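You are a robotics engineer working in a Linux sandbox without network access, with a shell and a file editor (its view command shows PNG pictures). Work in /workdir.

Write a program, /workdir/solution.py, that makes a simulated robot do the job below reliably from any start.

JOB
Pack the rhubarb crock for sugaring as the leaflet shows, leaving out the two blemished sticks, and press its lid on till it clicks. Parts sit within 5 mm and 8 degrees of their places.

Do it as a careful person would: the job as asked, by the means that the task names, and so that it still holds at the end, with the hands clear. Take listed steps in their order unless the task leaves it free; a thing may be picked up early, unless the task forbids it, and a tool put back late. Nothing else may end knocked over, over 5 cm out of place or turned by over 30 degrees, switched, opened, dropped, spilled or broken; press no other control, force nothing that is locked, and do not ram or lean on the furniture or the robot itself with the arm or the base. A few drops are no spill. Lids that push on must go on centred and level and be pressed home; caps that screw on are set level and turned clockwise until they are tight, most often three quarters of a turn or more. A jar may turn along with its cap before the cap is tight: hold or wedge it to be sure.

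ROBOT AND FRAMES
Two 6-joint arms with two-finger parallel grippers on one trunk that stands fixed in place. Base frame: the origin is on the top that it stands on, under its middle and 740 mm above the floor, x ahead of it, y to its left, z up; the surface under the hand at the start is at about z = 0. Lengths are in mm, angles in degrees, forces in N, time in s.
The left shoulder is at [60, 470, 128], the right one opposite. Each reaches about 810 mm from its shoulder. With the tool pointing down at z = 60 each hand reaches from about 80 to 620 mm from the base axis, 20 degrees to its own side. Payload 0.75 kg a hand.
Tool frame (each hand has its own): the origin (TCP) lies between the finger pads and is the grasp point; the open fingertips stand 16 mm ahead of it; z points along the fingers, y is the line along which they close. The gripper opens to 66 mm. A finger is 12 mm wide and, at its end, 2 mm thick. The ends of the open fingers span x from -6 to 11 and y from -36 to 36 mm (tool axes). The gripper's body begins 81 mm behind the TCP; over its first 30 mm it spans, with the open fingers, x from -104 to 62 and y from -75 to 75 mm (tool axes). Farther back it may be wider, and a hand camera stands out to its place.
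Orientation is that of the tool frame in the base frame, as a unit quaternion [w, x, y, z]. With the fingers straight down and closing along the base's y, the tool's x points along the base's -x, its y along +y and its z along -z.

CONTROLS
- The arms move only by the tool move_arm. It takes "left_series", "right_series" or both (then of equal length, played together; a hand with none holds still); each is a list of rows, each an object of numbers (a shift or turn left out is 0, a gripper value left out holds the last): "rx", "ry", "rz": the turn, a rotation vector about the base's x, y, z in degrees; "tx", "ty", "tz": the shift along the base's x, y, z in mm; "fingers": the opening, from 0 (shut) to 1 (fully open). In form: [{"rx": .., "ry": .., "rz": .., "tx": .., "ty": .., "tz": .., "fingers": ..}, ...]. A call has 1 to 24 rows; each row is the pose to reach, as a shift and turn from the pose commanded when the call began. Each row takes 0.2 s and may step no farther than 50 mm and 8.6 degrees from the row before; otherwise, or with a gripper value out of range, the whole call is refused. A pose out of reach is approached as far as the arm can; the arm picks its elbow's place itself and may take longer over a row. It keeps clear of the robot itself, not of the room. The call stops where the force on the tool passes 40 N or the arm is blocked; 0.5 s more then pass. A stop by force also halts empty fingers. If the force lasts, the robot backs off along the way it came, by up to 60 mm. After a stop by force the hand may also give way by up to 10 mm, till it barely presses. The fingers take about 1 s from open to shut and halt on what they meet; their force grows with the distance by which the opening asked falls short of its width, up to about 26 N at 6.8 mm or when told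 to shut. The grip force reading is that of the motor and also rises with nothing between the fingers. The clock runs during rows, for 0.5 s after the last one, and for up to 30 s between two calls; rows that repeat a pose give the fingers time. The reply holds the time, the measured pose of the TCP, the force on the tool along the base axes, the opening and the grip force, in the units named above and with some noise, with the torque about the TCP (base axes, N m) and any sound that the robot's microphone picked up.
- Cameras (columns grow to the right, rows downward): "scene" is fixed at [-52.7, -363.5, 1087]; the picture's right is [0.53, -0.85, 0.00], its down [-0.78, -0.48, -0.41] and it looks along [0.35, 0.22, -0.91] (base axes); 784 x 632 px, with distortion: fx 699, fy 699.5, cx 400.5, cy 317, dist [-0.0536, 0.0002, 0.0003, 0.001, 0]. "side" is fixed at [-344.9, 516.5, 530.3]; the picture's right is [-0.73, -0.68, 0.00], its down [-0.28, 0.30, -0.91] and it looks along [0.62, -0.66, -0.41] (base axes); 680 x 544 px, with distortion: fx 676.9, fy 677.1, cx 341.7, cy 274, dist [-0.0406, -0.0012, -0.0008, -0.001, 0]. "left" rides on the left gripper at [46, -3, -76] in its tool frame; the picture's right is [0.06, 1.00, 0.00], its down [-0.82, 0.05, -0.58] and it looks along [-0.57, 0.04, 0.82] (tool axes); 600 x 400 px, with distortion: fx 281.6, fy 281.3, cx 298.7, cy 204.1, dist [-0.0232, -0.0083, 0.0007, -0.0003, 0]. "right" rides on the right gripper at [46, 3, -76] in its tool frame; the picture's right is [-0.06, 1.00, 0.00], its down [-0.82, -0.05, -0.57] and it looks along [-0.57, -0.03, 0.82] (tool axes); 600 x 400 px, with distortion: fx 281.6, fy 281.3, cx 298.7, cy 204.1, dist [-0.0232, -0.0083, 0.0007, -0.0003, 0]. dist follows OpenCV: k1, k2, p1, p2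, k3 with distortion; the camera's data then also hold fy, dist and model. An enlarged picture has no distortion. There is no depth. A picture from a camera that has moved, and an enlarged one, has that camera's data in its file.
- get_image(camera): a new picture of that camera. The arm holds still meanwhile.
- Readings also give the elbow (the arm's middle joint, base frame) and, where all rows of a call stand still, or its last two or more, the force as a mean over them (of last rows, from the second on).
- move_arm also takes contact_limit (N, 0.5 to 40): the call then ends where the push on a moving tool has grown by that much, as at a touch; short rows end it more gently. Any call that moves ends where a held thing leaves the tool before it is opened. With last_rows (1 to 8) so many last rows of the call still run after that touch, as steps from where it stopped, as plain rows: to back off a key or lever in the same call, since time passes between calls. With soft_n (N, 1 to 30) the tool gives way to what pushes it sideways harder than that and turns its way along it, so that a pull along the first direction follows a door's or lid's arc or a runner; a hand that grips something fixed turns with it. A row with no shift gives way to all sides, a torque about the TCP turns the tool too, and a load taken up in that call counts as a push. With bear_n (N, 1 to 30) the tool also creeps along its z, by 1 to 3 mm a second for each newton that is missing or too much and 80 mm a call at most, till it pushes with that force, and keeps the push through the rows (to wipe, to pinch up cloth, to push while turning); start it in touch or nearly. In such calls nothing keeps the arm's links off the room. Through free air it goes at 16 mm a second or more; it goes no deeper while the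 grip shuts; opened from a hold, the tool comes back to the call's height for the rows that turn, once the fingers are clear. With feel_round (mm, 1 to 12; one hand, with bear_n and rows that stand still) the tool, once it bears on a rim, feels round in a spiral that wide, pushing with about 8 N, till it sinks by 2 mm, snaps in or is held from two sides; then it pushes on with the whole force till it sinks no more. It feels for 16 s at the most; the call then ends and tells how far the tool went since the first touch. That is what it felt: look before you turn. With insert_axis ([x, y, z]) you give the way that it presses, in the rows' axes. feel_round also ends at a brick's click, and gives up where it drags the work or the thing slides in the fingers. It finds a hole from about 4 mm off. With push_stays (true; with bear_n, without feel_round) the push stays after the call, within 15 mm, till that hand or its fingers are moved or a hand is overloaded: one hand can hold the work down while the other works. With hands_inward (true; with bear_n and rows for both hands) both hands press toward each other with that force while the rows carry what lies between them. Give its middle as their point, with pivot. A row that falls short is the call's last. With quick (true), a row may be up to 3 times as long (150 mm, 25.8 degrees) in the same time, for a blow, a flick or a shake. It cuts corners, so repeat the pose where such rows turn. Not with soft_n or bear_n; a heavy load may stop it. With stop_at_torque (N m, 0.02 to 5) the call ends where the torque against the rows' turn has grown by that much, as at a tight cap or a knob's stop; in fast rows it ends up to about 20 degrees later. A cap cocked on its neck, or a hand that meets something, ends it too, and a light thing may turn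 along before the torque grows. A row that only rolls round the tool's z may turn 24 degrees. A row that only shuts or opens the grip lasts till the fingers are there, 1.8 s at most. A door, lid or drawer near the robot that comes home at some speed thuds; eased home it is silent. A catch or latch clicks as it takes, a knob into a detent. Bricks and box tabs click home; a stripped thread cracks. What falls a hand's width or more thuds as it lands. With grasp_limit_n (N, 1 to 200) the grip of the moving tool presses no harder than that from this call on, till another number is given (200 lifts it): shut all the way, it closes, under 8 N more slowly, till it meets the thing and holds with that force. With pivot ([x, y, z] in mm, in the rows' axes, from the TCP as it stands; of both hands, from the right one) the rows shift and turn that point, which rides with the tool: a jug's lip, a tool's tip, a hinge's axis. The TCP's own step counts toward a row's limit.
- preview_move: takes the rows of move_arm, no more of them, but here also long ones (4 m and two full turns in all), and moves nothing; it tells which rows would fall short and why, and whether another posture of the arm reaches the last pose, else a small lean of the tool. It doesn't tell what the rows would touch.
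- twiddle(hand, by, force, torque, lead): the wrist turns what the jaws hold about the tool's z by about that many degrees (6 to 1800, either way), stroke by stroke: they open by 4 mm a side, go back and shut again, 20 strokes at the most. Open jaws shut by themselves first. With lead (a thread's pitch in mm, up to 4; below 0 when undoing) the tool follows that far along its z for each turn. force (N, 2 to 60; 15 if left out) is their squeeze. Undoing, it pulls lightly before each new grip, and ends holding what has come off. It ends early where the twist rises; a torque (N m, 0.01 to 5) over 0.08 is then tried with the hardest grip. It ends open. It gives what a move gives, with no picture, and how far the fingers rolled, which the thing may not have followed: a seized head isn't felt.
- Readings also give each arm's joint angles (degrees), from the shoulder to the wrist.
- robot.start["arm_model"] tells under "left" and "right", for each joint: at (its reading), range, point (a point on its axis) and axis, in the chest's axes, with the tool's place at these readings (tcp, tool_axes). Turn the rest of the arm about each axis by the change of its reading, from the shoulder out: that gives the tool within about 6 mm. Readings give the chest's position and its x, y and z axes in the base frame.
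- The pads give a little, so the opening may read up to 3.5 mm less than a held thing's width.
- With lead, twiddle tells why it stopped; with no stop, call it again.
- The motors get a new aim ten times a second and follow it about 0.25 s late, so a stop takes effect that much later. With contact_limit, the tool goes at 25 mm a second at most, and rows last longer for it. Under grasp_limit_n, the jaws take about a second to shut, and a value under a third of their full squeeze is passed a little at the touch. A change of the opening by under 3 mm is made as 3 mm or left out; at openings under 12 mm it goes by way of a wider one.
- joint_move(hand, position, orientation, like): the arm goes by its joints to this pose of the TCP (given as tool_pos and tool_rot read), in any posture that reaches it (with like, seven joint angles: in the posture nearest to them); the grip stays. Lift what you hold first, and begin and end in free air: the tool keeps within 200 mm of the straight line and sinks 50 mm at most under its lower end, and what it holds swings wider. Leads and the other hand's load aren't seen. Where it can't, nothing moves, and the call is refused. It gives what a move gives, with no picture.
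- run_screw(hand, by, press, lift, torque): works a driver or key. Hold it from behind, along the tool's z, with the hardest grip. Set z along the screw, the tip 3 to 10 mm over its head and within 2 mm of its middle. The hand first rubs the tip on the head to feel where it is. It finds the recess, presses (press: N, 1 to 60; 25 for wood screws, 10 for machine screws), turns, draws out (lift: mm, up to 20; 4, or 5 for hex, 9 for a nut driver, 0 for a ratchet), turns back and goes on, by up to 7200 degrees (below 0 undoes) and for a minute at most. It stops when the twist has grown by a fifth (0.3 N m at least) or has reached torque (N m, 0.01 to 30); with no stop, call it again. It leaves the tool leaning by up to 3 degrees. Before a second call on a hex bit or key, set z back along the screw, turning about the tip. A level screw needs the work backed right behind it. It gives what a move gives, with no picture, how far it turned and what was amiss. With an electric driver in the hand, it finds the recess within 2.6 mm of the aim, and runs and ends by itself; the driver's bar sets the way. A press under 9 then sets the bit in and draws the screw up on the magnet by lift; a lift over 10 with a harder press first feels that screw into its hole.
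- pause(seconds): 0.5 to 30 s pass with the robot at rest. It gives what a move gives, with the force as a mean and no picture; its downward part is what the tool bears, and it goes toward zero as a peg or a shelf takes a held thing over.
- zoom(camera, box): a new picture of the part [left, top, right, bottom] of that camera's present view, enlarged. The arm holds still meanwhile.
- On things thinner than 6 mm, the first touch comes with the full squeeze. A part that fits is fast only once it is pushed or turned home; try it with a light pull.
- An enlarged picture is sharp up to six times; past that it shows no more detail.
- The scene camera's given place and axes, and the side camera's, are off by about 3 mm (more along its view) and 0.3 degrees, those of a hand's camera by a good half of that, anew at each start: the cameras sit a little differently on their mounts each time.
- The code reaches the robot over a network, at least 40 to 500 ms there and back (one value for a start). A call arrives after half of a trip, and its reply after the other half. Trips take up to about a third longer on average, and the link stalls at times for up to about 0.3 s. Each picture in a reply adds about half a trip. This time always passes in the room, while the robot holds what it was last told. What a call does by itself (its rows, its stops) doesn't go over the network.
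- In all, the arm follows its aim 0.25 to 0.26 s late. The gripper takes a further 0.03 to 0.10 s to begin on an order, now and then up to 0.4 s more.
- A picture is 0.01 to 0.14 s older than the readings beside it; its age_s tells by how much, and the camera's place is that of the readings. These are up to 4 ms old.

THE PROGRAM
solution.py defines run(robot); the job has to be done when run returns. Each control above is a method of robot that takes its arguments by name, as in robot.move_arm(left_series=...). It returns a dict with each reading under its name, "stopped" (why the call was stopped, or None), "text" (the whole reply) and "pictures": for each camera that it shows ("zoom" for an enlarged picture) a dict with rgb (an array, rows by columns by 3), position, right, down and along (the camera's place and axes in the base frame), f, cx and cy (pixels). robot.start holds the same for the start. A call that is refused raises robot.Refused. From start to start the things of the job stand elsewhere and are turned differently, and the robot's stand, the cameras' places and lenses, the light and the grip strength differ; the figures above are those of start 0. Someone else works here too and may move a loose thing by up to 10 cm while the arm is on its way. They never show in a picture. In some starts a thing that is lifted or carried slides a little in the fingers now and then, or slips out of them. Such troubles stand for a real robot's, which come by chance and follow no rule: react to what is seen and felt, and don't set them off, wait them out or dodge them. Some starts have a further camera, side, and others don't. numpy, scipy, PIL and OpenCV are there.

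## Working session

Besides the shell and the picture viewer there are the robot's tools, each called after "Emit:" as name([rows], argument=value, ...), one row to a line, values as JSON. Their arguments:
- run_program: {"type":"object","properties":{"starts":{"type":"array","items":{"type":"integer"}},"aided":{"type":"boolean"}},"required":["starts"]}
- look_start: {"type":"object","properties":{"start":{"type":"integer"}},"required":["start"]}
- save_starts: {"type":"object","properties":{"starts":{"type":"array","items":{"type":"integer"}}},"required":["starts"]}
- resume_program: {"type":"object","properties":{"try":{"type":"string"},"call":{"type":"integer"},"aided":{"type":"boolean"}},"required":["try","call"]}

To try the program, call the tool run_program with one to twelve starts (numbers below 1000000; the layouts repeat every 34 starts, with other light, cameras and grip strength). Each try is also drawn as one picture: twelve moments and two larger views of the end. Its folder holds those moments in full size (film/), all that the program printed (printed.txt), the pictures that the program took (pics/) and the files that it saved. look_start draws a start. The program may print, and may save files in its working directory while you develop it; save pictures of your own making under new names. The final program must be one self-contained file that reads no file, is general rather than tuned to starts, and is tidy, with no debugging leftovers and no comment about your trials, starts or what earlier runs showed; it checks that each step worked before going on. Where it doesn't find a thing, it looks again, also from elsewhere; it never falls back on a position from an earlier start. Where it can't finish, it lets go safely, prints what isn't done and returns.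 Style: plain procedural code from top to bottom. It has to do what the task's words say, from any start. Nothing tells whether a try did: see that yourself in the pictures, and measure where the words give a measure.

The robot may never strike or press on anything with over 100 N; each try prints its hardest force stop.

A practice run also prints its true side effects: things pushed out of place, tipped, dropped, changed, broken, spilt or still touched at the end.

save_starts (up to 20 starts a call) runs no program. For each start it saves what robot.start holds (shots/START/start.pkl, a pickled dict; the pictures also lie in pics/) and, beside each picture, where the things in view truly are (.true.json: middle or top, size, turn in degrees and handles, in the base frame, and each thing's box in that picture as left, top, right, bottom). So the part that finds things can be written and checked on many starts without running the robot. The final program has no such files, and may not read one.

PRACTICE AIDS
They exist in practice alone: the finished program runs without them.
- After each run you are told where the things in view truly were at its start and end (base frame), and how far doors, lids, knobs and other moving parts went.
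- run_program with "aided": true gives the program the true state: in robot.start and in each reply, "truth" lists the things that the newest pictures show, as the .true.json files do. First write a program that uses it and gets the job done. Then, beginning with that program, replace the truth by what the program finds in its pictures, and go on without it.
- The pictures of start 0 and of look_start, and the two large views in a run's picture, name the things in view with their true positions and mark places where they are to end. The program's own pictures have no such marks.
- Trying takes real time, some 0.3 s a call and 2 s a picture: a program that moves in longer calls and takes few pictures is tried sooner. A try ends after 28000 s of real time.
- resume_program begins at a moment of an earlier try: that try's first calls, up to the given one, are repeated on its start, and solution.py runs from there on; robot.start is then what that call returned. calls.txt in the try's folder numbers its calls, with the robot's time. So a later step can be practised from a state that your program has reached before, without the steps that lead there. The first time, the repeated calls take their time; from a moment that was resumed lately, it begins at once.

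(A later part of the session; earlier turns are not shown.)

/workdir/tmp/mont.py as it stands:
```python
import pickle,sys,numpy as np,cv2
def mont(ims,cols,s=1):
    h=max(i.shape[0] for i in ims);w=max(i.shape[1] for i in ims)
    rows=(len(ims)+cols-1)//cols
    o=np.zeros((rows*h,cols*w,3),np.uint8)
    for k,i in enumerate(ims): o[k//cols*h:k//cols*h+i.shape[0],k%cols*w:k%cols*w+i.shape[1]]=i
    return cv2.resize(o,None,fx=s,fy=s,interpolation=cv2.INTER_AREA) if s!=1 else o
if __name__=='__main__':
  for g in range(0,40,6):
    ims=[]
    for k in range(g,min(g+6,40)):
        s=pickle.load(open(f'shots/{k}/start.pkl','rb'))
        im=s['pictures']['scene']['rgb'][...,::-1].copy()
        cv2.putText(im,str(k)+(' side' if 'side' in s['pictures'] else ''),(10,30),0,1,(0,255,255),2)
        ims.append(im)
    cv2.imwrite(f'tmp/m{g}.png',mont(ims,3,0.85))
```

Emit:
run_program(starts=[102,103,104,105,106,107,108,109,110,111,112,113], aided=true)

```text
start 102: the program ran to its end; ended at 50 s after 27 calls; force stops 0; side effects: none; picture: runs/011_start102/film.png
truly, at the start (base frame, mm): glass crock middle [344.0, -173.0, 28.0], turned 100.0 degrees; drain grid middle [160.0, -333.0, 35.0], turned -133.0 degrees; sound rhubarb stick middle [355.0, 107.0, 17.0], turned -88.0 degrees; sound rhubarb stick middle [106.0, -21.0, 9.0], turned -85.0 degrees; sound rhubarb stick middle [157.0, -177.0, 9.0], turned 60.0 degrees; sound rhubarb stick middle [52.0, -179.0, 9.0], turned -98.0 degrees; sound rhubarb stick middle [456.0, 162.0, 14.0], turned 173.0 degrees; sound rhubarb stick middle [242.0, 24.0, 17.0], turned -80.0 degrees; sound rhubarb stick middle [308.0, 219.0, 13.0], turned -23.0 degrees; sound rhubarb stick middle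 [485.0, 81.0, 9.0], turned -94.0 degrees; crock weight middle [346.0, -345.0, 11.0], turned 78.0 degrees; crock lid middle [278.0, -564.0, 29.0], turned 2.0 degrees; blemished rhubarb stick middle [363.0, -4.0, 17.0], turned -1.0 degrees; rhubarb board middle [300.0, 50.0, 4.0], turned -90.0 degrees; blemished rhubarb stick middle [237.0, 104.0, 17.0], turned -2.0 degrees; rhubarb crock leaflet middle [559.0, -201.0, 133.0], turned -89.0 degrees
truly, at the end (base frame, mm): glass crock middle [344.0, -173.0, 28.0], turned 100.0 degrees; drain grid middle [160.0, -333.0, 35.0], turned -133.0 degrees; sound rhubarb stick middle [355.0, 107.0, 17.0], turned -88.0 degrees; sound rhubarb stick middle [106.0, -21.0, 9.0], turned -85.0 degrees; sound rhubarb stick middle [157.0, -177.0, 9.0], turned 60.0 degrees; sound rhubarb stick middle [52.0, -179.0, 9.0], turned -98.0 degrees; sound rhubarb stick middle [456.0, 162.0, 14.0], turned 173.0 degrees; sound rhubarb stick middle [242.0, 24.0, 17.0], turned -80.0 degrees; sound rhubarb stick middle [308.0, 219.0, 13.0], turned -23.0 degrees; sound rhubarb stick middle [485.0, 81.0, 9.0], turned -94.0 degrees; crock weight middle [346.0, -345.0, 11.0], turned 78.0 degrees; crock lid middle [278.0, -564.0, 29.0], turned 2.0 degrees; rhubarb crock leaflet middle [559.0, -201.0, 133.0], turned -89.0 degrees; filled jam jar middle [310.0, 710.0, 37.0], turned -69.0 degrees; glass jar lid middle [337.0, 380.0, 8.0], turned -90.0 degrees; glass jar lid middle [261.0, 380.0, 8.0], turned -90.0 degrees

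start 103: the program ran to its end; ended at 50 s after 27 calls; force stops 0; side effects: none; picture: runs/011_start103/film.png
truly, at the start (base frame, mm): glass crock middle [296.0, -185.0, 28.0], turned 87.0 degrees; drain grid middle [103.0, -171.0, 35.0], turned -14.0 degrees; sound rhubarb stick middle [163.0, -34.0, 13.0], turned 92.0 degrees; sound rhubarb stick middle [124.0, 155.0, 9.0], turned -61.0 degrees; sound rhubarb stick middle [348.0, 98.0, 17.0], turned -177.0 degrees; sound rhubarb stick middle [266.0, -24.0, 17.0], turned -80.0 degrees; sound rhubarb stick middle [306.0, 233.0, 9.0], turned 157.0 degrees; sound rhubarb stick middle [433.0, 213.0, 13.0], turned 10.0 degrees; sound rhubarb stick middle [471.0, 97.0, 13.0], turned 9.0 degrees; sound rhubarb stick middle [454.0, -19.0, 9.0], turned 92.0 degrees; crock weight middle [282.0, -346.0, 11.0], turned 147.0 degrees; crock lid middle [342.0, -529.0, 29.0], turned 12.0 degrees; blemished rhubarb stick middle [237.0, 104.0, 17.0], turned -2.0 degrees; rhubarb board middle [300.0, 50.0, 4.0], turned -90.0 degrees; screw band middle [353.0, 300.0, 10.0], turned -90.0 degrees; screw band middle [270.0, 300.0, 10.0], turned -90.0 degrees
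truly, at the end (base frame, mm): glass crock middle [296.0, -185.0, 28.0], turned 87.0 degrees; drain grid middle [103.0, -171.0, 35.0], turned -14.0 degrees; sound rhubarb stick middle [163.0, -34.0, 13.0], turned 92.0 degrees; sound rhubarb stick middle [124.0, 155.0, 9.0], turned -61.0 degrees; sound rhubarb stick middle [348.0, 98.0, 17.0], turned -177.0 degrees; sound rhubarb stick middle [266.0, -24.0, 17.0], turned -80.0 degrees; sound rhubarb stick middle [306.0, 233.0, 9.0], turned 157.0 degrees; sound rhubarb stick middle [433.0, 213.0, 13.0], turned 10.0 degrees; sound rhubarb stick middle [471.0, 97.0, 13.0], turned 9.0 degrees; sound rhubarb stick middle [454.0, -19.0, 9.0], turned 92.0 degrees; crock weight middle [282.0, -346.0, 11.0], turned 147.0 degrees; crock lid middle [342.0, -529.0, 29.0], turned 12.0 degrees; filled jam jar middle [310.0, 710.0, 37.0], turned -69.0 degrees; filled jam jar middle [200.0, 710.0, 37.0], turned -82.0 degrees; glass jar lid middle [337.0, 380.0, 8.0], turned -90.0 degrees; jar closing leaflet middle [583.0, 565.0, 133.0], turned -90.0 degrees

start 104: the program ran to its end; ended at 47 s after 26 calls; force stops 0; side effects: none; picture: runs/011_start104/film.png
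truly, at the start (base frame, mm): glass crock middle [278.0, -151.0, 28.0], turned -77.0 degrees; drain grid middle [150.0, -316.0, 35.0], turned 78.0 degrees; sound rhubarb stick middle [165.0, 255.0, 14.0], turned 162.0 degrees; sound rhubarb stick middle [266.0, -13.0, 17.0], turned -2.0 degrees; sound rhubarb stick middle [147.0, 76.0, 13.0], turned 171.0 degrees; sound rhubarb stick middle [504.0, 251.0, 9.0], turned -88.0 degrees; sound rhubarb stick middle [360.0, 261.0, 16.0], turned -36.0 degrees; sound rhubarb stick middle [366.0, 165.0, 17.0], turned 11.0 degrees; sound rhubarb stick middle [373.0, 112.0, 17.0], turned 7.0 degrees; sound rhubarb stick middle [433.0, -101.0, 9.0], turned 16.0 degrees; crock weight middle [350.0, -317.0, 11.0], turned -92.0 degrees; crock lid middle [372.0, -524.0, 29.0], turned -35.0 degrees; rhubarb board middle [311.0, 103.0, 4.0], turned -82.0 degrees; blemished rhubarb stick middle [380.0, 58.0, 17.0], turned 7.0 degrees; blemished rhubarb stick middle [241.0, 148.0, 17.0], turned 6.0 degrees; screw band middle [320.0, 350.0, 10.0], turned -90.0 degrees
truly, at the end (base frame, mm): glass crock middle [278.0, -151.0, 28.0], turned -77.0 degrees; drain grid middle [150.0, -316.0, 35.0], turned 78.0 degrees; sound rhubarb stick middle [165.0, 255.0, 14.0], turned 162.0 degrees; sound rhubarb stick middle [266.0, -13.0, 17.0], turned -2.0 degrees; sound rhubarb stick middle [147.0, 76.0, 13.0], turned 171.0 degrees; sound rhubarb stick middle [504.0, 251.0, 9.0], turned -88.0 degrees; sound rhubarb stick middle [360.0, 261.0, 16.0], turned -36.0 degrees; sound rhubarb stick middle [366.0, 165.0, 17.0], turned 11.0 degrees; sound rhubarb stick middle [373.0, 112.0, 17.0], turned 7.0 degrees; sound rhubarb stick middle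 [433.0, -101.0, 9.0], turned 16.0 degrees; crock weight middle [350.0, -317.0, 11.0], turned -92.0 degrees; crock lid middle [372.0, -524.0, 29.0], turned -35.0 degrees; glass jar lid middle [311.0, 430.0, 8.0], turned -90.0 degrees; glass jar lid middle [235.0, 430.0, 8.0], turned -90.0 degrees; glass jar lid middle [387.0, 430.0, 8.0], turned -90.0 degrees; filled jam jar middle [250.0, 760.0, 37.0], turned -82.0 degrees

start 105: the program ran to its end; ended at 58 s after 28 calls; force stops 0; side effects: none; picture: runs/011_start105/film.png
truly, at the start (base frame, mm): glass crock middle [289.0, -55.0, 28.0], turned -93.0 degrees; drain grid middle [143.0, -147.0, 35.0], turned -123.0 degrees; sound rhubarb stick middle [200.0, 335.0, 14.0], turned -169.0 degrees; sound rhubarb stick middle [422.0, -47.0, 9.0], turned 108.0 degrees; sound rhubarb stick middle [255.0, 94.0, 17.0], turned -97.0 degrees; sound rhubarb stick middle [146.0, 138.0, 9.0], turned 96.0 degrees; sound rhubarb stick middle [312.0, 120.0, 17.0], turned 94.0 degrees; sound rhubarb stick middle [412.0, 336.0, 17.0], turned 125.0 degrees; sound rhubarb stick middle [226.0, 395.0, 9.0], turned 4.0 degrees; sound rhubarb stick middle [413.0, 92.0, 17.0], turned -3.0 degrees; crock weight middle [406.0, -188.0, 11.0], turned -102.0 degrees; crock lid middle [571.0, -323.0, 29.0], turned 145.0 degrees; blemished rhubarb stick middle [413.0, 146.0, 17.0], turned -1.0 degrees; rhubarb board middle [350.0, 200.0, 4.0], turned -90.0 degrees; blemished rhubarb stick middle [287.0, 254.0, 17.0], turned -2.0 degrees; rhubarb crock leaflet middle [590.0, 61.0, 133.0], turned -89.0 degrees
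truly, at the end (base frame, mm): glass crock middle [289.0, -55.0, 28.0], turned -93.0 degrees; drain grid middle [143.0, -147.0, 35.0], turned -123.0 degrees; sound rhubarb stick middle [200.0, 335.0, 14.0], turned -169.0 degrees; sound rhubarb stick middle [422.0, -47.0, 9.0], turned 108.0 degrees; sound rhubarb stick middle [255.0, 94.0, 17.0], turned -97.0 degrees; sound rhubarb stick middle [146.0, 138.0, 9.0], turned 96.0 degrees; sound rhubarb stick middle [312.0, 120.0, 17.0], turned 94.0 degrees; sound rhubarb stick middle [412.0, 336.0, 17.0], turned 125.0 degrees; sound rhubarb stick middle [226.0, 395.0, 9.0], turned 4.0 degrees; sound rhubarb stick middle [413.0, 92.0, 17.0], turned -3.0 degrees; crock weight middle [406.0, -188.0, 11.0], turned -102.0 degrees; crock lid middle [571.0, -323.0, 29.0], turned 145.0 degrees; glass jar lid middle [311.0, 530.0, 8.0], turned -90.0 degrees; glass jar lid middle [235.0, 530.0, 8.0], turned -90.0 degrees; glass jar lid middle [387.0, 530.0, 8.0], turned -90.0 degrees; screw band middle [320.0, 450.0, 10.0], turned -90.0 degrees

start 106: the program ran to its end; ended at 50 s after 27 calls; force stops 0; side effects: none; picture: runs/011_start106/film.png
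truly, at the start (base frame, mm): glass crock middle [281.0, -167.0, 28.0], turned -91.0 degrees; drain grid middle [134.0, -214.0, 35.0], turned 112.0 degrees; sound rhubarb stick middle [142.0, 236.0, 13.0], turned -154.0 degrees; sound rhubarb stick middle [397.0, 249.0, 17.0], turned 50.0 degrees; sound rhubarb stick middle [205.0, 66.0, 17.0], turned -70.0 degrees; sound rhubarb stick middle [259.0, 204.0, 17.0], turned -18.0 degrees; sound rhubarb stick middle [104.0, 6.0, 9.0], turned 104.0 degrees; sound rhubarb stick middle [268.0, 285.0, 9.0], turned 172.0 degrees; sound rhubarb stick middle [398.0, 133.0, 17.0], turned -42.0 degrees; sound rhubarb stick middle [373.0, -54.0, 15.0], turned 170.0 degrees; crock weight middle [333.0, -328.0, 11.0], turned -6.0 degrees; crock lid middle [359.0, -513.0, 29.0], turned -31.0 degrees; blemished rhubarb stick middle [363.0, 46.0, 17.0], turned -1.0 degrees; rhubarb board middle [300.0, 100.0, 4.0], turned -90.0 degrees; blemished rhubarb stick middle [237.0, 154.0, 17.0], turned -2.0 degrees; screw band middle [353.0, 350.0, 10.0], turned -90.0 degrees
truly, at the end (base frame, mm): glass crock middle [281.0, -167.0, 28.0], turned -91.0 degrees; drain grid middle [134.0, -214.0, 35.0], turned 112.0 degrees; sound rhubarb stick middle [142.0, 236.0, 13.0], turned -154.0 degrees; sound rhubarb stick middle [397.0, 249.0, 17.0], turned 50.0 degrees; sound rhubarb stick middle [205.0, 66.0, 17.0], turned -70.0 degrees; sound rhubarb stick middle [259.0, 204.0, 17.0], turned -18.0 degrees; sound rhubarb stick middle [104.0, 6.0, 9.0], turned 104.0 degrees; sound rhubarb stick middle [268.0, 285.0, 9.0], turned 172.0 degrees; sound rhubarb stick middle [398.0, 133.0, 17.0], turned -42.0 degrees; sound rhubarb stick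 middle [373.0, -54.0, 15.0], turned 170.0 degrees; crock weight middle [333.0, -328.0, 11.0], turned -6.0 degrees; crock lid middle [359.0, -513.0, 29.0], turned -31.0 degrees; glass jar lid middle [337.0, 430.0, 8.0], turned -90.0 degrees; glass jar lid middle [261.0, 430.0, 8.0], turned -90.0 degrees; glass jar lid middle [413.0, 430.0, 8.0], turned -90.0 degrees; rhubarb crock leaflet middle [571.0, -130.0, 133.0], turned -91.0 degrees

start 107: the program ran to its end; ended at 54 s after 27 calls; force stops 0; side effects: none; picture: runs/011_start107/film.png
truly, at the start (base frame, mm): glass crock middle [349.0, -148.0, 28.0], turned -90.0 degrees; drain grid middle [209.0, -242.0, 35.0], turned 63.0 degrees; sound rhubarb stick middle [165.0, 201.0, 9.0], turned 106.0 degrees; sound rhubarb stick middle [222.0, 41.0, 14.0], turned -164.0 degrees; sound rhubarb stick middle [473.0, 156.0, 17.0], turned -151.0 degrees; sound rhubarb stick middle [228.0, -85.0, 9.0], turned -95.0 degrees; sound rhubarb stick middle [242.0, 99.0, 15.0], turned -14.0 degrees; sound rhubarb stick middle [470.0, -153.0, 9.0], turned -62.0 degrees; sound rhubarb stick middle [335.0, 271.0, 15.0], turned -163.0 degrees; sound rhubarb stick middle [338.0, -11.0, 17.0], turned -81.0 degrees; crock weight middle [423.0, -292.0, 11.0], turned -111.0 degrees; crock lid middle [253.0, -534.0, 29.0], turned -96.0 degrees; rhubarb board middle [382.0, 115.0, 4.0], turned -90.0 degrees; blemished rhubarb stick middle [318.0, 169.0, 17.0], turned -2.0 degrees; blemished rhubarb stick middle [445.0, 61.0, 17.0], turned -1.0 degrees; rhubarb crock leaflet middle [634.0, -115.0, 133.0], turned -90.0 degrees
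truly, at the end (base frame, mm): glass crock middle [349.0, -148.0, 28.0], turned -90.0 degrees; drain grid middle [209.0, -242.0, 35.0], turned 63.0 degrees; sound rhubarb stick middle [165.0, 201.0, 9.0], turned 106.0 degrees; sound rhubarb stick middle [222.0, 41.0, 14.0], turned -164.0 degrees; sound rhubarb stick middle [473.0, 156.0, 17.0], turned -151.0 degrees; sound rhubarb stick middle [228.0, -85.0, 9.0], turned -95.0 degrees; sound rhubarb stick middle [242.0, 99.0, 15.0], turned -14.0 degrees; sound rhubarb stick middle [470.0, -153.0, 9.0], turned -62.0 degrees; sound rhubarb stick middle [335.0, 271.0, 15.0], turned -163.0 degrees; sound rhubarb stick middle [338.0, -11.0, 17.0], turned -81.0 degrees; crock weight middle [423.0, -292.0, 11.0], turned -111.0 degrees; crock lid middle [253.0, -534.0, 29.0], turned -96.0 degrees; rhubarb crock leaflet middle [634.0, -115.0, 133.0], turned -90.0 degrees; glass jar lid middle [311.0, 430.0, 8.0], turned -90.0 degrees; glass jar lid middle [235.0, 430.0, 8.0], turned -90.0 degrees; glass jar lid middle [387.0, 430.0, 8.0], turned -90.0 degrees

start 108: the program ran to its end; ended at 51 s after 27 calls; force stops 0; side effects: none; picture: runs/011_start108/film.png
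truly, at the start (base frame, mm): glass crock middle [311.0, -116.0, 28.0], turned -92.0 degrees; drain grid middle [148.0, -138.0, 35.0], turned -105.0 degrees; sound rhubarb stick middle [258.0, 303.0, 15.0], turned -128.0 degrees; sound rhubarb stick middle [149.0, 136.0, 14.0], turned 7.0 degrees; sound rhubarb stick middle [115.0, -9.0, 9.0], turned 136.0 degrees; sound rhubarb stick middle [239.0, 118.0, 17.0], turned -72.0 degrees; sound rhubarb stick middle [397.0, 341.0, 9.0], turned 177.0 degrees; sound rhubarb stick middle [540.0, 212.0, 9.0], turned 3.0 degrees; sound rhubarb stick middle [375.0, 151.0, 17.0], turned 2.0 degrees; sound rhubarb stick middle [436.0, -25.0, 14.0], turned -80.0 degrees; crock weight middle [378.0, -275.0, 11.0], turned 107.0 degrees; crock lid middle [350.0, -446.0, 29.0], turned 147.0 degrees; blemished rhubarb stick middle [247.0, 199.0, 17.0], turned 0.0 degrees; rhubarb board middle [313.0, 148.0, 4.0], turned -88.0 degrees; blemished rhubarb stick middle [378.0, 97.0, 17.0], turned 2.0 degrees; screw band middle [353.0, 400.0, 10.0], turned -90.0 degrees
truly, at the end (base frame, mm): glass crock middle [311.0, -116.0, 28.0], turned -92.0 degrees; drain grid middle [148.0, -138.0, 35.0], turned -105.0 degrees; sound rhubarb stick middle [258.0, 303.0, 15.0], turned -128.0 degrees; sound rhubarb stick middle [149.0, 136.0, 14.0], turned 7.0 degrees; sound rhubarb stick middle [115.0, -9.0, 9.0], turned 136.0 degrees; sound rhubarb stick middle [239.0, 118.0, 17.0], turned -72.0 degrees; sound rhubarb stick middle [397.0, 341.0, 9.0], turned 177.0 degrees; sound rhubarb stick middle [540.0, 212.0, 9.0], turned 3.0 degrees; sound rhubarb stick middle [375.0, 151.0, 17.0], turned 2.0 degrees; sound rhubarb stick middle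 [436.0, -25.0, 14.0], turned -80.0 degrees; crock weight middle [378.0, -275.0, 11.0], turned 107.0 degrees; crock lid middle [350.0, -446.0, 29.0], turned 147.0 degrees; glass jar lid middle [337.0, 480.0, 8.0], turned -90.0 degrees; glass jar lid middle [261.0, 480.0, 8.0], turned -90.0 degrees; rhubarb crock leaflet middle [573.0, -75.0, 133.0], turned -92.0 degrees; glass jar lid middle [413.0, 480.0, 8.0], turned -90.0 degrees

start 109: the program ran to its end; ended at 58 s after 26 calls; force stops 0; side effects: none; picture: runs/011_start109/film.png
truly, at the start (base frame, mm): glass crock middle [94.0, -112.0, 28.0], turned -83.0 degrees; drain grid middle [153.0, -275.0, 35.0], turned -163.0 degrees; sound rhubarb stick middle [135.0, 21.0, 9.0], turned -52.0 degrees; sound rhubarb stick middle [305.0, -192.0, 9.0], turned 167.0 degrees; sound rhubarb stick middle [366.0, 237.0, 17.0], turned -114.0 degrees; sound rhubarb stick middle [409.0, -135.0, 9.0], turned 177.0 degrees; sound rhubarb stick middle [422.0, 93.0, 17.0], turned 174.0 degrees; sound rhubarb stick middle [109.0, 201.0, 9.0], turned -137.0 degrees; sound rhubarb stick middle [449.0, 149.0, 16.0], turned -4.0 degrees; sound rhubarb stick middle [364.0, -34.0, 17.0], turned 62.0 degrees; crock weight middle [355.0, -342.0, 11.0], turned 175.0 degrees; crock lid middle [348.0, -537.0, 29.0], turned -60.0 degrees; blemished rhubarb stick middle [380.0, 54.0, 17.0], turned -1.0 degrees; rhubarb board middle [317.0, 108.0, 4.0], turned -90.0 degrees; blemished rhubarb stick middle [254.0, 163.0, 17.0], turned -3.0 degrees; rhubarb crock leaflet middle [584.0, -115.0, 133.0], turned -90.0 degrees
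truly, at the end (base frame, mm): glass crock middle [94.0, -112.0, 28.0], turned -83.0 degrees; drain grid middle [153.0, -275.0, 35.0], turned -163.0 degrees; sound rhubarb stick middle [135.0, 21.0, 9.0], turned -52.0 degrees; sound rhubarb stick middle [305.0, -192.0, 9.0], turned 167.0 degrees; sound rhubarb stick middle [366.0, 237.0, 17.0], turned -114.0 degrees; sound rhubarb stick middle [409.0, -135.0, 9.0], turned 177.0 degrees; sound rhubarb stick middle [422.0, 93.0, 17.0], turned 174.0 degrees; sound rhubarb stick middle [109.0, 201.0, 9.0], turned -137.0 degrees; sound rhubarb stick middle [449.0, 149.0, 16.0], turned -4.0 degrees; sound rhubarb stick middle [364.0, -34.0, 17.0], turned 62.0 degrees; crock weight middle [355.0, -342.0, 11.0], turned 175.0 degrees; crock lid middle [348.0, -537.0, 29.0], turned -60.0 degrees; glass jar lid middle [337.0, 430.0, 8.0], turned -90.0 degrees; glass jar lid middle [261.0, 430.0, 8.0], turned -90.0 degrees; glass jar lid middle [413.0, 430.0, 8.0], turned -90.0 degrees; glass jar lid middle [185.0, 430.0, 8.0], turned -90.0 degrees

start 110: the program ran to its end; ended at 48 s after 27 calls; force stops 0; side effects: none; picture: runs/011_start110/film.png
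truly, at the start (base frame, mm): glass crock middle [233.0, -123.0, 28.0], turned -14.0 degrees; drain grid middle [180.0, -301.0, 35.0], turned -148.0 degrees; sound rhubarb stick middle [228.0, 311.0, 9.0], turned -127.0 degrees; sound rhubarb stick middle [327.0, 64.0, 17.0], turned -82.0 degrees; sound rhubarb stick middle [117.0, 12.0, 9.0], turned -51.0 degrees; sound rhubarb stick middle [441.0, 144.0, 17.0], turned -173.0 degrees; sound rhubarb stick middle [413.0, 258.0, 17.0], turned 0.0 degrees; sound rhubarb stick middle [588.0, 299.0, 9.0], turned -28.0 degrees; sound rhubarb stick middle [398.0, -105.0, 9.0], turned -43.0 degrees; sound rhubarb stick middle [492.0, 13.0, 9.0], turned -96.0 degrees; crock weight middle [396.0, -222.0, 11.0], turned -99.0 degrees; crock lid middle [394.0, -402.0, 29.0], turned 110.0 degrees; blemished rhubarb stick middle [287.0, 204.0, 17.0], turned -2.0 degrees; rhubarb board middle [350.0, 150.0, 4.0], turned -90.0 degrees; blemished rhubarb stick middle [413.0, 96.0, 17.0], turned -1.0 degrees; rhubarb crock leaflet middle [626.0, -69.0, 133.0], turned -89.0 degrees
truly, at the end (base frame, mm): glass crock middle [233.0, -123.0, 28.0], turned -14.0 degrees; drain grid middle [180.0, -301.0, 35.0], turned -148.0 degrees; sound rhubarb stick middle [228.0, 311.0, 9.0], turned -127.0 degrees; sound rhubarb stick middle [327.0, 64.0, 17.0], turned -82.0 degrees; sound rhubarb stick middle [117.0, 12.0, 9.0], turned -51.0 degrees; sound rhubarb stick middle [441.0, 144.0, 17.0], turned -173.0 degrees; sound rhubarb stick middle [413.0, 258.0, 17.0], turned 0.0 degrees; sound rhubarb stick middle [588.0, 299.0, 9.0], turned -28.0 degrees; sound rhubarb stick middle [398.0, -105.0, 9.0], turned -43.0 degrees; sound rhubarb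 stick middle [492.0, 13.0, 9.0], turned -96.0 degrees; crock weight middle [396.0, -222.0, 11.0], turned -99.0 degrees; crock lid middle [394.0, -402.0, 29.0], turned 110.0 degrees; rhubarb crock leaflet middle [626.0, -69.0, 133.0], turned -89.0 degrees; glass jar lid middle [311.0, 480.0, 8.0], turned -90.0 degrees; glass jar lid middle [235.0, 480.0, 8.0], turned -90.0 degrees; glass jar lid middle [387.0, 480.0, 8.0], turned -90.0 degrees

start 111: the program ran to its end; ended at 49 s after 28 calls; force stops 0; side effects: none; picture: runs/011_start111/film.png
truly, at the start (base frame, mm): glass crock middle [368.0, -112.0, 28.0], turned 176.0 degrees; drain grid middle [89.0, -160.0, 35.0], turned -169.0 degrees; sound rhubarb stick middle [150.0, 256.0, 17.0], turned -49.0 degrees; sound rhubarb stick middle [495.0, 277.0, 9.0], turned 171.0 degrees; sound rhubarb stick middle [143.0, 49.0, 14.0], turned -105.0 degrees; sound rhubarb stick middle [241.0, -188.0, 9.0], turned 123.0 degrees; sound rhubarb stick middle [469.0, 147.0, 9.0], turned -94.0 degrees; sound rhubarb stick middle [340.0, 211.0, 17.0], turned 87.0 degrees; sound rhubarb stick middle [342.0, 120.0, 17.0], turned 3.0 degrees; sound rhubarb stick middle [370.0, -11.0, 17.0], turned 171.0 degrees; crock weight middle [365.0, -316.0, 11.0], turned -157.0 degrees; crock lid middle [417.0, -511.0, 29.0], turned 47.0 degrees; blemished rhubarb stick middle [346.0, 67.0, 17.0], turned 3.0 degrees; rhubarb crock leaflet middle [567.0, -164.0, 133.0], turned -92.0 degrees; blemished rhubarb stick middle [213.0, 166.0, 17.0], turned 2.0 degrees; rhubarb board middle [279.0, 116.0, 4.0], turned -86.0 degrees
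truly, at the end (base frame, mm): glass crock middle [368.0, -112.0, 28.0], turned 176.0 degrees; drain grid middle [89.0, -160.0, 35.0], turned -169.0 degrees; sound rhubarb stick middle [150.0, 256.0, 17.0], turned -49.0 degrees; sound rhubarb stick middle [495.0, 277.0, 9.0], turned 171.0 degrees; sound rhubarb stick middle [143.0, 49.0, 14.0], turned -105.0 degrees; sound rhubarb stick middle [241.0, -188.0, 9.0], turned 123.0 degrees; sound rhubarb stick middle [469.0, 147.0, 9.0], turned -94.0 degrees; sound rhubarb stick middle [340.0, 211.0, 17.0], turned 87.0 degrees; sound rhubarb stick middle [342.0, 120.0, 17.0], turned 3.0 degrees; sound rhubarb stick middle [370.0, -11.0, 17.0], turned 171.0 degrees; crock weight middle [365.0, -316.0, 11.0], turned -157.0 degrees; crock lid middle [417.0, -511.0, 29.0], turned 47.0 degrees; rhubarb crock leaflet middle [567.0, -164.0, 133.0], turned -92.0 degrees; glass jar lid middle [337.0, 430.0, 8.0], turned -90.0 degrees; glass jar lid middle [261.0, 430.0, 8.0], turned -90.0 degrees; glass jar lid middle [413.0, 430.0, 8.0], turned -90.0 degrees

start 112: the program ran to its end; ended at 45 s after 26 calls; force stops 0; side effects: none; picture: runs/011_start112/film.png
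truly, at the start (base frame, mm): glass crock middle [267.0, -142.0, 28.0], turned -171.0 degrees; drain grid middle [188.0, -328.0, 35.0], turned -97.0 degrees; sound rhubarb stick middle [478.0, 237.0, 9.0], turned -165.0 degrees; sound rhubarb stick middle [393.0, -147.0, 9.0], turned -93.0 degrees; sound rhubarb stick middle [187.0, 53.0, 17.0], turned -166.0 degrees; sound rhubarb stick middle [167.0, -34.0, 17.0], turned -1.0 degrees; sound rhubarb stick middle [309.0, 121.0, 17.0], turned -124.0 degrees; sound rhubarb stick middle [395.0, -17.0, 17.0], turned -135.0 degrees; sound rhubarb stick middle [138.0, 246.0, 15.0], turned -53.0 degrees; sound rhubarb stick middle [106.0, -159.0, 9.0], turned 135.0 degrees; crock weight middle [340.0, -278.0, 11.0], turned -76.0 degrees; crock lid middle [374.0, -472.0, 29.0], turned 121.0 degrees; blemished rhubarb stick middle [341.0, 48.0, 17.0], turned 4.0 degrees; rhubarb board middle [275.0, 96.0, 4.0], turned -85.0 degrees; blemished rhubarb stick middle [207.0, 145.0, 17.0], turned 2.0 degrees; rhubarb crock leaflet middle [569.0, -88.0, 133.0], turned -91.0 degrees
truly, at the end (base frame, mm): glass crock middle [267.0, -142.0, 28.0], turned -171.0 degrees; drain grid middle [188.0, -328.0, 35.0], turned -97.0 degrees; sound rhubarb stick middle [478.0, 237.0, 9.0], turned -165.0 degrees; sound rhubarb stick middle [393.0, -147.0, 9.0], turned -93.0 degrees; sound rhubarb stick middle [187.0, 53.0, 17.0], turned -166.0 degrees; sound rhubarb stick middle [167.0, -34.0, 17.0], turned -1.0 degrees; sound rhubarb stick middle [309.0, 121.0, 17.0], turned -124.0 degrees; sound rhubarb stick middle [395.0, -17.0, 17.0], turned -135.0 degrees; sound rhubarb stick middle [138.0, 246.0, 15.0], turned -53.0 degrees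; sound rhubarb stick middle [106.0, -159.0, 9.0], turned 135.0 degrees; crock weight middle [340.0, -278.0, 11.0], turned -76.0 degrees; crock lid middle [374.0, -472.0, 29.0], turned 121.0 degrees; glass jar lid middle [337.0, 430.0, 8.0], turned -90.0 degrees; glass jar lid middle [261.0, 430.0, 8.0], turned -90.0 degrees; rhubarb crock leaflet middle [569.0, -88.0, 133.0], turned -91.0 degrees; glass jar lid middle [413.0, 430.0, 8.0], turned -90.0 degrees

start 113: the program ran to its end; ended at 51 s after 27 calls; force stops 0; side effects: none; picture: runs/011_start113/film.png
truly, at the start (base frame, mm): glass crock middle [359.0, -49.0, 28.0], turned -89.0 degrees; drain grid middle [426.0, -423.0, 35.0], turned 104.0 degrees; sound rhubarb stick middle [478.0, 371.0, 9.0], turned 162.0 degrees; sound rhubarb stick middle [109.0, 131.0, 9.0], turned -75.0 degrees; sound rhubarb stick middle [224.0, -95.0, 9.0], turned -168.0 degrees; sound rhubarb stick middle [218.0, -7.0, 9.0], turned 175.0 degrees; sound rhubarb stick middle [244.0, 122.0, 17.0], turned 118.0 degrees; sound rhubarb stick middle [395.0, 20.0, 9.0], turned 180.0 degrees; sound rhubarb stick middle [159.0, 260.0, 9.0], turned 179.0 degrees; sound rhubarb stick middle [418.0, -157.0, 9.0], turned -152.0 degrees; crock weight middle [465.0, -262.0, 11.0], turned -171.0 degrees; crock lid middle [197.0, -292.0, 29.0], turned -21.0 degrees; blemished rhubarb stick middle [413.0, 146.0, 17.0], turned -1.0 degrees; rhubarb board middle [350.0, 200.0, 4.0], turned -90.0 degrees; blemished rhubarb stick middle [287.0, 254.0, 17.0], turned -2.0 degrees; rhubarb crock leaflet middle [627.0, 36.0, 133.0], turned -91.0 degrees
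truly, at the end (base frame, mm): glass crock middle [359.0, -49.0, 28.0], turned -89.0 degrees; drain grid middle [426.0, -423.0, 35.0], turned 104.0 degrees; sound rhubarb stick middle [478.0, 371.0, 9.0], turned 162.0 degrees; sound rhubarb stick middle [109.0, 131.0, 9.0], turned -75.0 degrees; sound rhubarb stick middle [224.0, -95.0, 9.0], turned -168.0 degrees; sound rhubarb stick middle [218.0, -7.0, 9.0], turned 175.0 degrees; sound rhubarb stick middle [244.0, 122.0, 17.0], turned 118.0 degrees; sound rhubarb stick middle [395.0, 20.0, 9.0], turned 180.0 degrees; sound rhubarb stick middle [159.0, 260.0, 9.0], turned 179.0 degrees; sound rhubarb stick middle [418.0, -157.0, 9.0], turned -152.0 degrees; crock weight middle [465.0, -262.0, 11.0], turned -171.0 degrees; crock lid middle [197.0, -292.0, 29.0], turned -21.0 degrees; glass jar lid middle [311.0, 530.0, 8.0], turned -90.0 degrees; glass jar lid middle [235.0, 530.0, 8.0], turned -90.0 degrees; glass jar lid middle [387.0, 530.0, 8.0], turned -90.0 degrees; screw band middle [320.0, 450.0, 10.0], turned -90.0 degrees
```

```bash
cd /workdir; ls -la --time-style=full-iso runs | tail -14; cat runs/*start10[23]/dev.txt
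```

```text
drwxr-xr-x  4 agent agent 4096 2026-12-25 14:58:04.273424748 +0000 009_start2
drwxr-xr-x  4 agent agent 4096 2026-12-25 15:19:47.345472374 +0000 010_start2
drwxr-xr-x  4 agent agent 4096 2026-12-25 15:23:43.573481008 +0000 011_start102
drwxr-xr-x  4 agent agent 4096 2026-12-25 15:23:19.529480130 +0000 011_start103
drwxr-xr-x  4 agent agent 4096 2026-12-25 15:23:56.525481482 +0000 011_start104
drwxr-xr-x  4 agent agent 4096 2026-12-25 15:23:59.905481605 +0000 011_start105
drwxr-xr-x  4 agent agent 4096 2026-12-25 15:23:57.873481531 +0000 011_start106
drwxr-xr-x  4 agent agent 4096 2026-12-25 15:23:37.665480792 +0000 011_start107
drwxr-xr-x  4 agent agent 4096 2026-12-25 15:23:19.521480129 +0000 011_start108
drwxr-xr-x  4 agent agent 4096 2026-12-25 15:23:24.637480316 +0000 011_start109
drwxr-xr-x  4 agent agent 4096 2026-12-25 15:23:38.585480826 +0000 011_start110
drwxr-xr-x  4 agent agent 4096 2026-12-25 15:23:55.289481437 +0000 011_start111
drwxr-xr-x  4 agent agent 4096 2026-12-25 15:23:20.353480160 +0000 011_start112
drwxr-xr-x  4 agent agent 4096 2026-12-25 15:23:41.825480945 +0000 011_start113
cal right grid [-4.69  1.93 -1.31  0.72  1.11 -4.57] 0.99
cal right grid [-0.36 -1.49 -0.13 -0.02  0.1  -0.2 ] 0.99
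cal right grid [ 0.03 -1.08 -0.41  0.18 -0.13 -0.05] 0.99
[ 0.55  0.08  0.02 -1.47 -0.24 -3.98 -0.02 -0.   -0.01 -0.44  1.43  0.94  0.09  0.14  0.3  -0.12  0.39 -0.4  -0.39  0.25 -0.26 -0.09  0.03  0.04 -0.  ]
21 TRUE top crock [0. 0. 0.] 
cal right grid [ -7.47 -11.4   -1.7   -1.19   2.74  -4.7 ] 0.99
cal right grid [ 2.62 -3.84  0.78 -0.12  0.59 -0.08] 0.99
cal right grid [-0.03 -0.96 -0.18  0.08  0.02 -0.11] 0.99
[ 1.22  0.12  0.27 -2.51 -2.19 -3.01  0.   -0.02  0.   -4.05  1.86  1.53  0.01  0.07  0.58 -0.2   0.28 -1.34 -0.13  0.18 -0.86 -0.03  0.06  0.08  0.01]
21 TRUE top crock [0. 0. 0.] 
```

```bash
cd /workdir/tmp; python3 - <<'E'
from off import *
ims=[]
for k in range(102,114):
    D=pickle.load(open(f'/workdir/runs/011_start{k}/log.pkl','rb'))
    if k==102: print([(q['call'],q['name'],q['where'][1]) for q in D['views']])
    ims.append(cv2.imdecode(D['views'][0]['jpg'],1))
cv2.imwrite('a.png',mont(ims,4,0.62))
E
```

```text
[(5, 'scene', 'survey'), (6, 'scene', 'survey'), (7, 'scene', 'survey'), (8, 'scene', 'survey'), (9, 'scene', 'body'), (10, 'scene', 'body'), (11, 'side', 'body'), (14, 'right', 'look_at'), (16, 'right', 'look_at'), (19, 'right', 'look_at'), (21, 'right', 'measure_crock'), (23, 'right', 'body'), (25, 'right', 'look_at'), (27, 'right', 'look_at')]
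```

View /workdir/tmp/a.png

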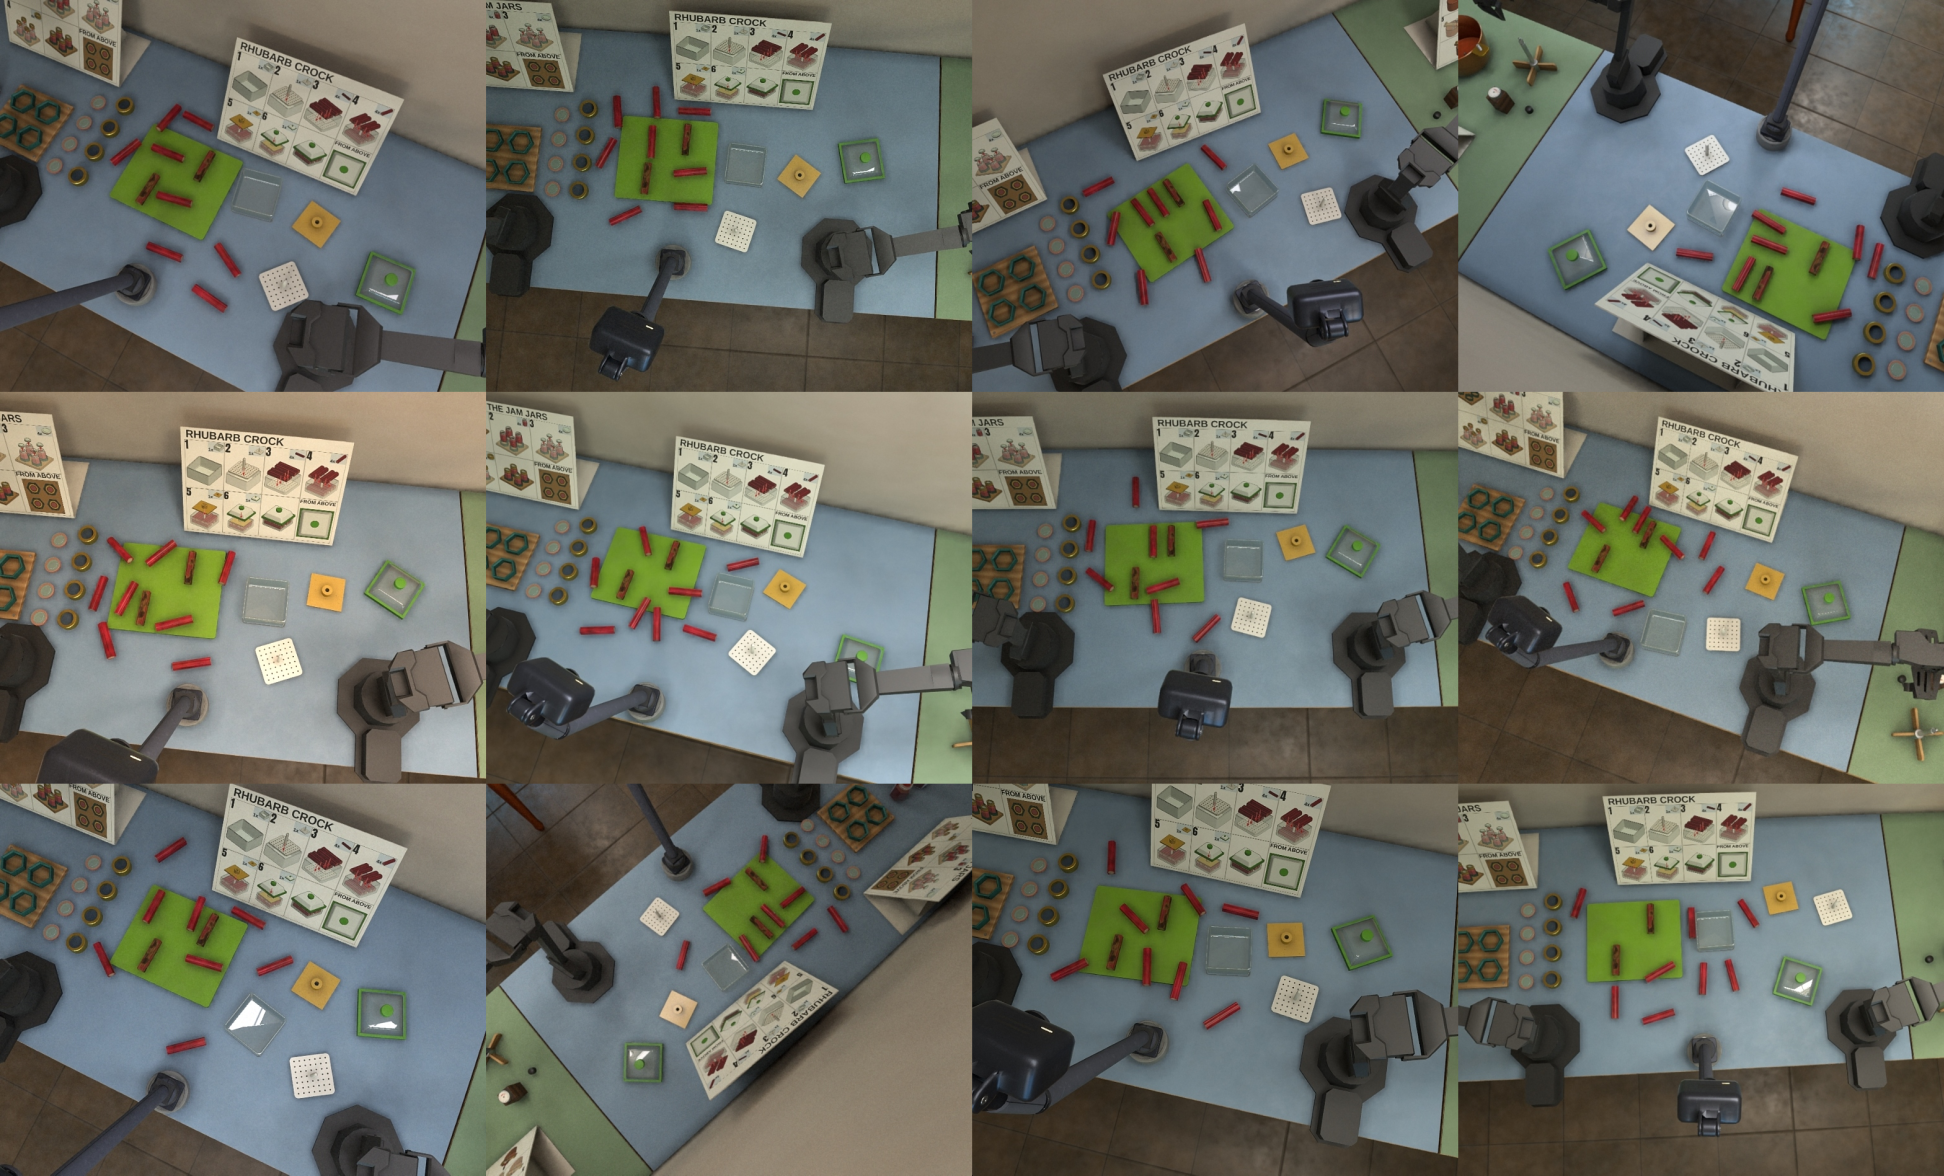

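```bash
cd /workdir/tmp; python3 - <<'E'
from off import *
ims=[]
for j in (0,1):
  for k in range(102,114):
    D=pickle.load(open(f'/workdir/runs/011_start{k}/log.pkl','rb'))
    q=D['views'][4] if j==0 else [q for q in D['views'] if q['where'][1]=='measure_crock'][0]
    im=cv2.imdecode(q['jpg'],1)
    if j==0: im=cv2.resize(im[50:-50],(600,400))
    ims.append(im)
cv2.imwrite('a.png',mont(ims,4,0.7))
E
```

```text
(no output)
```

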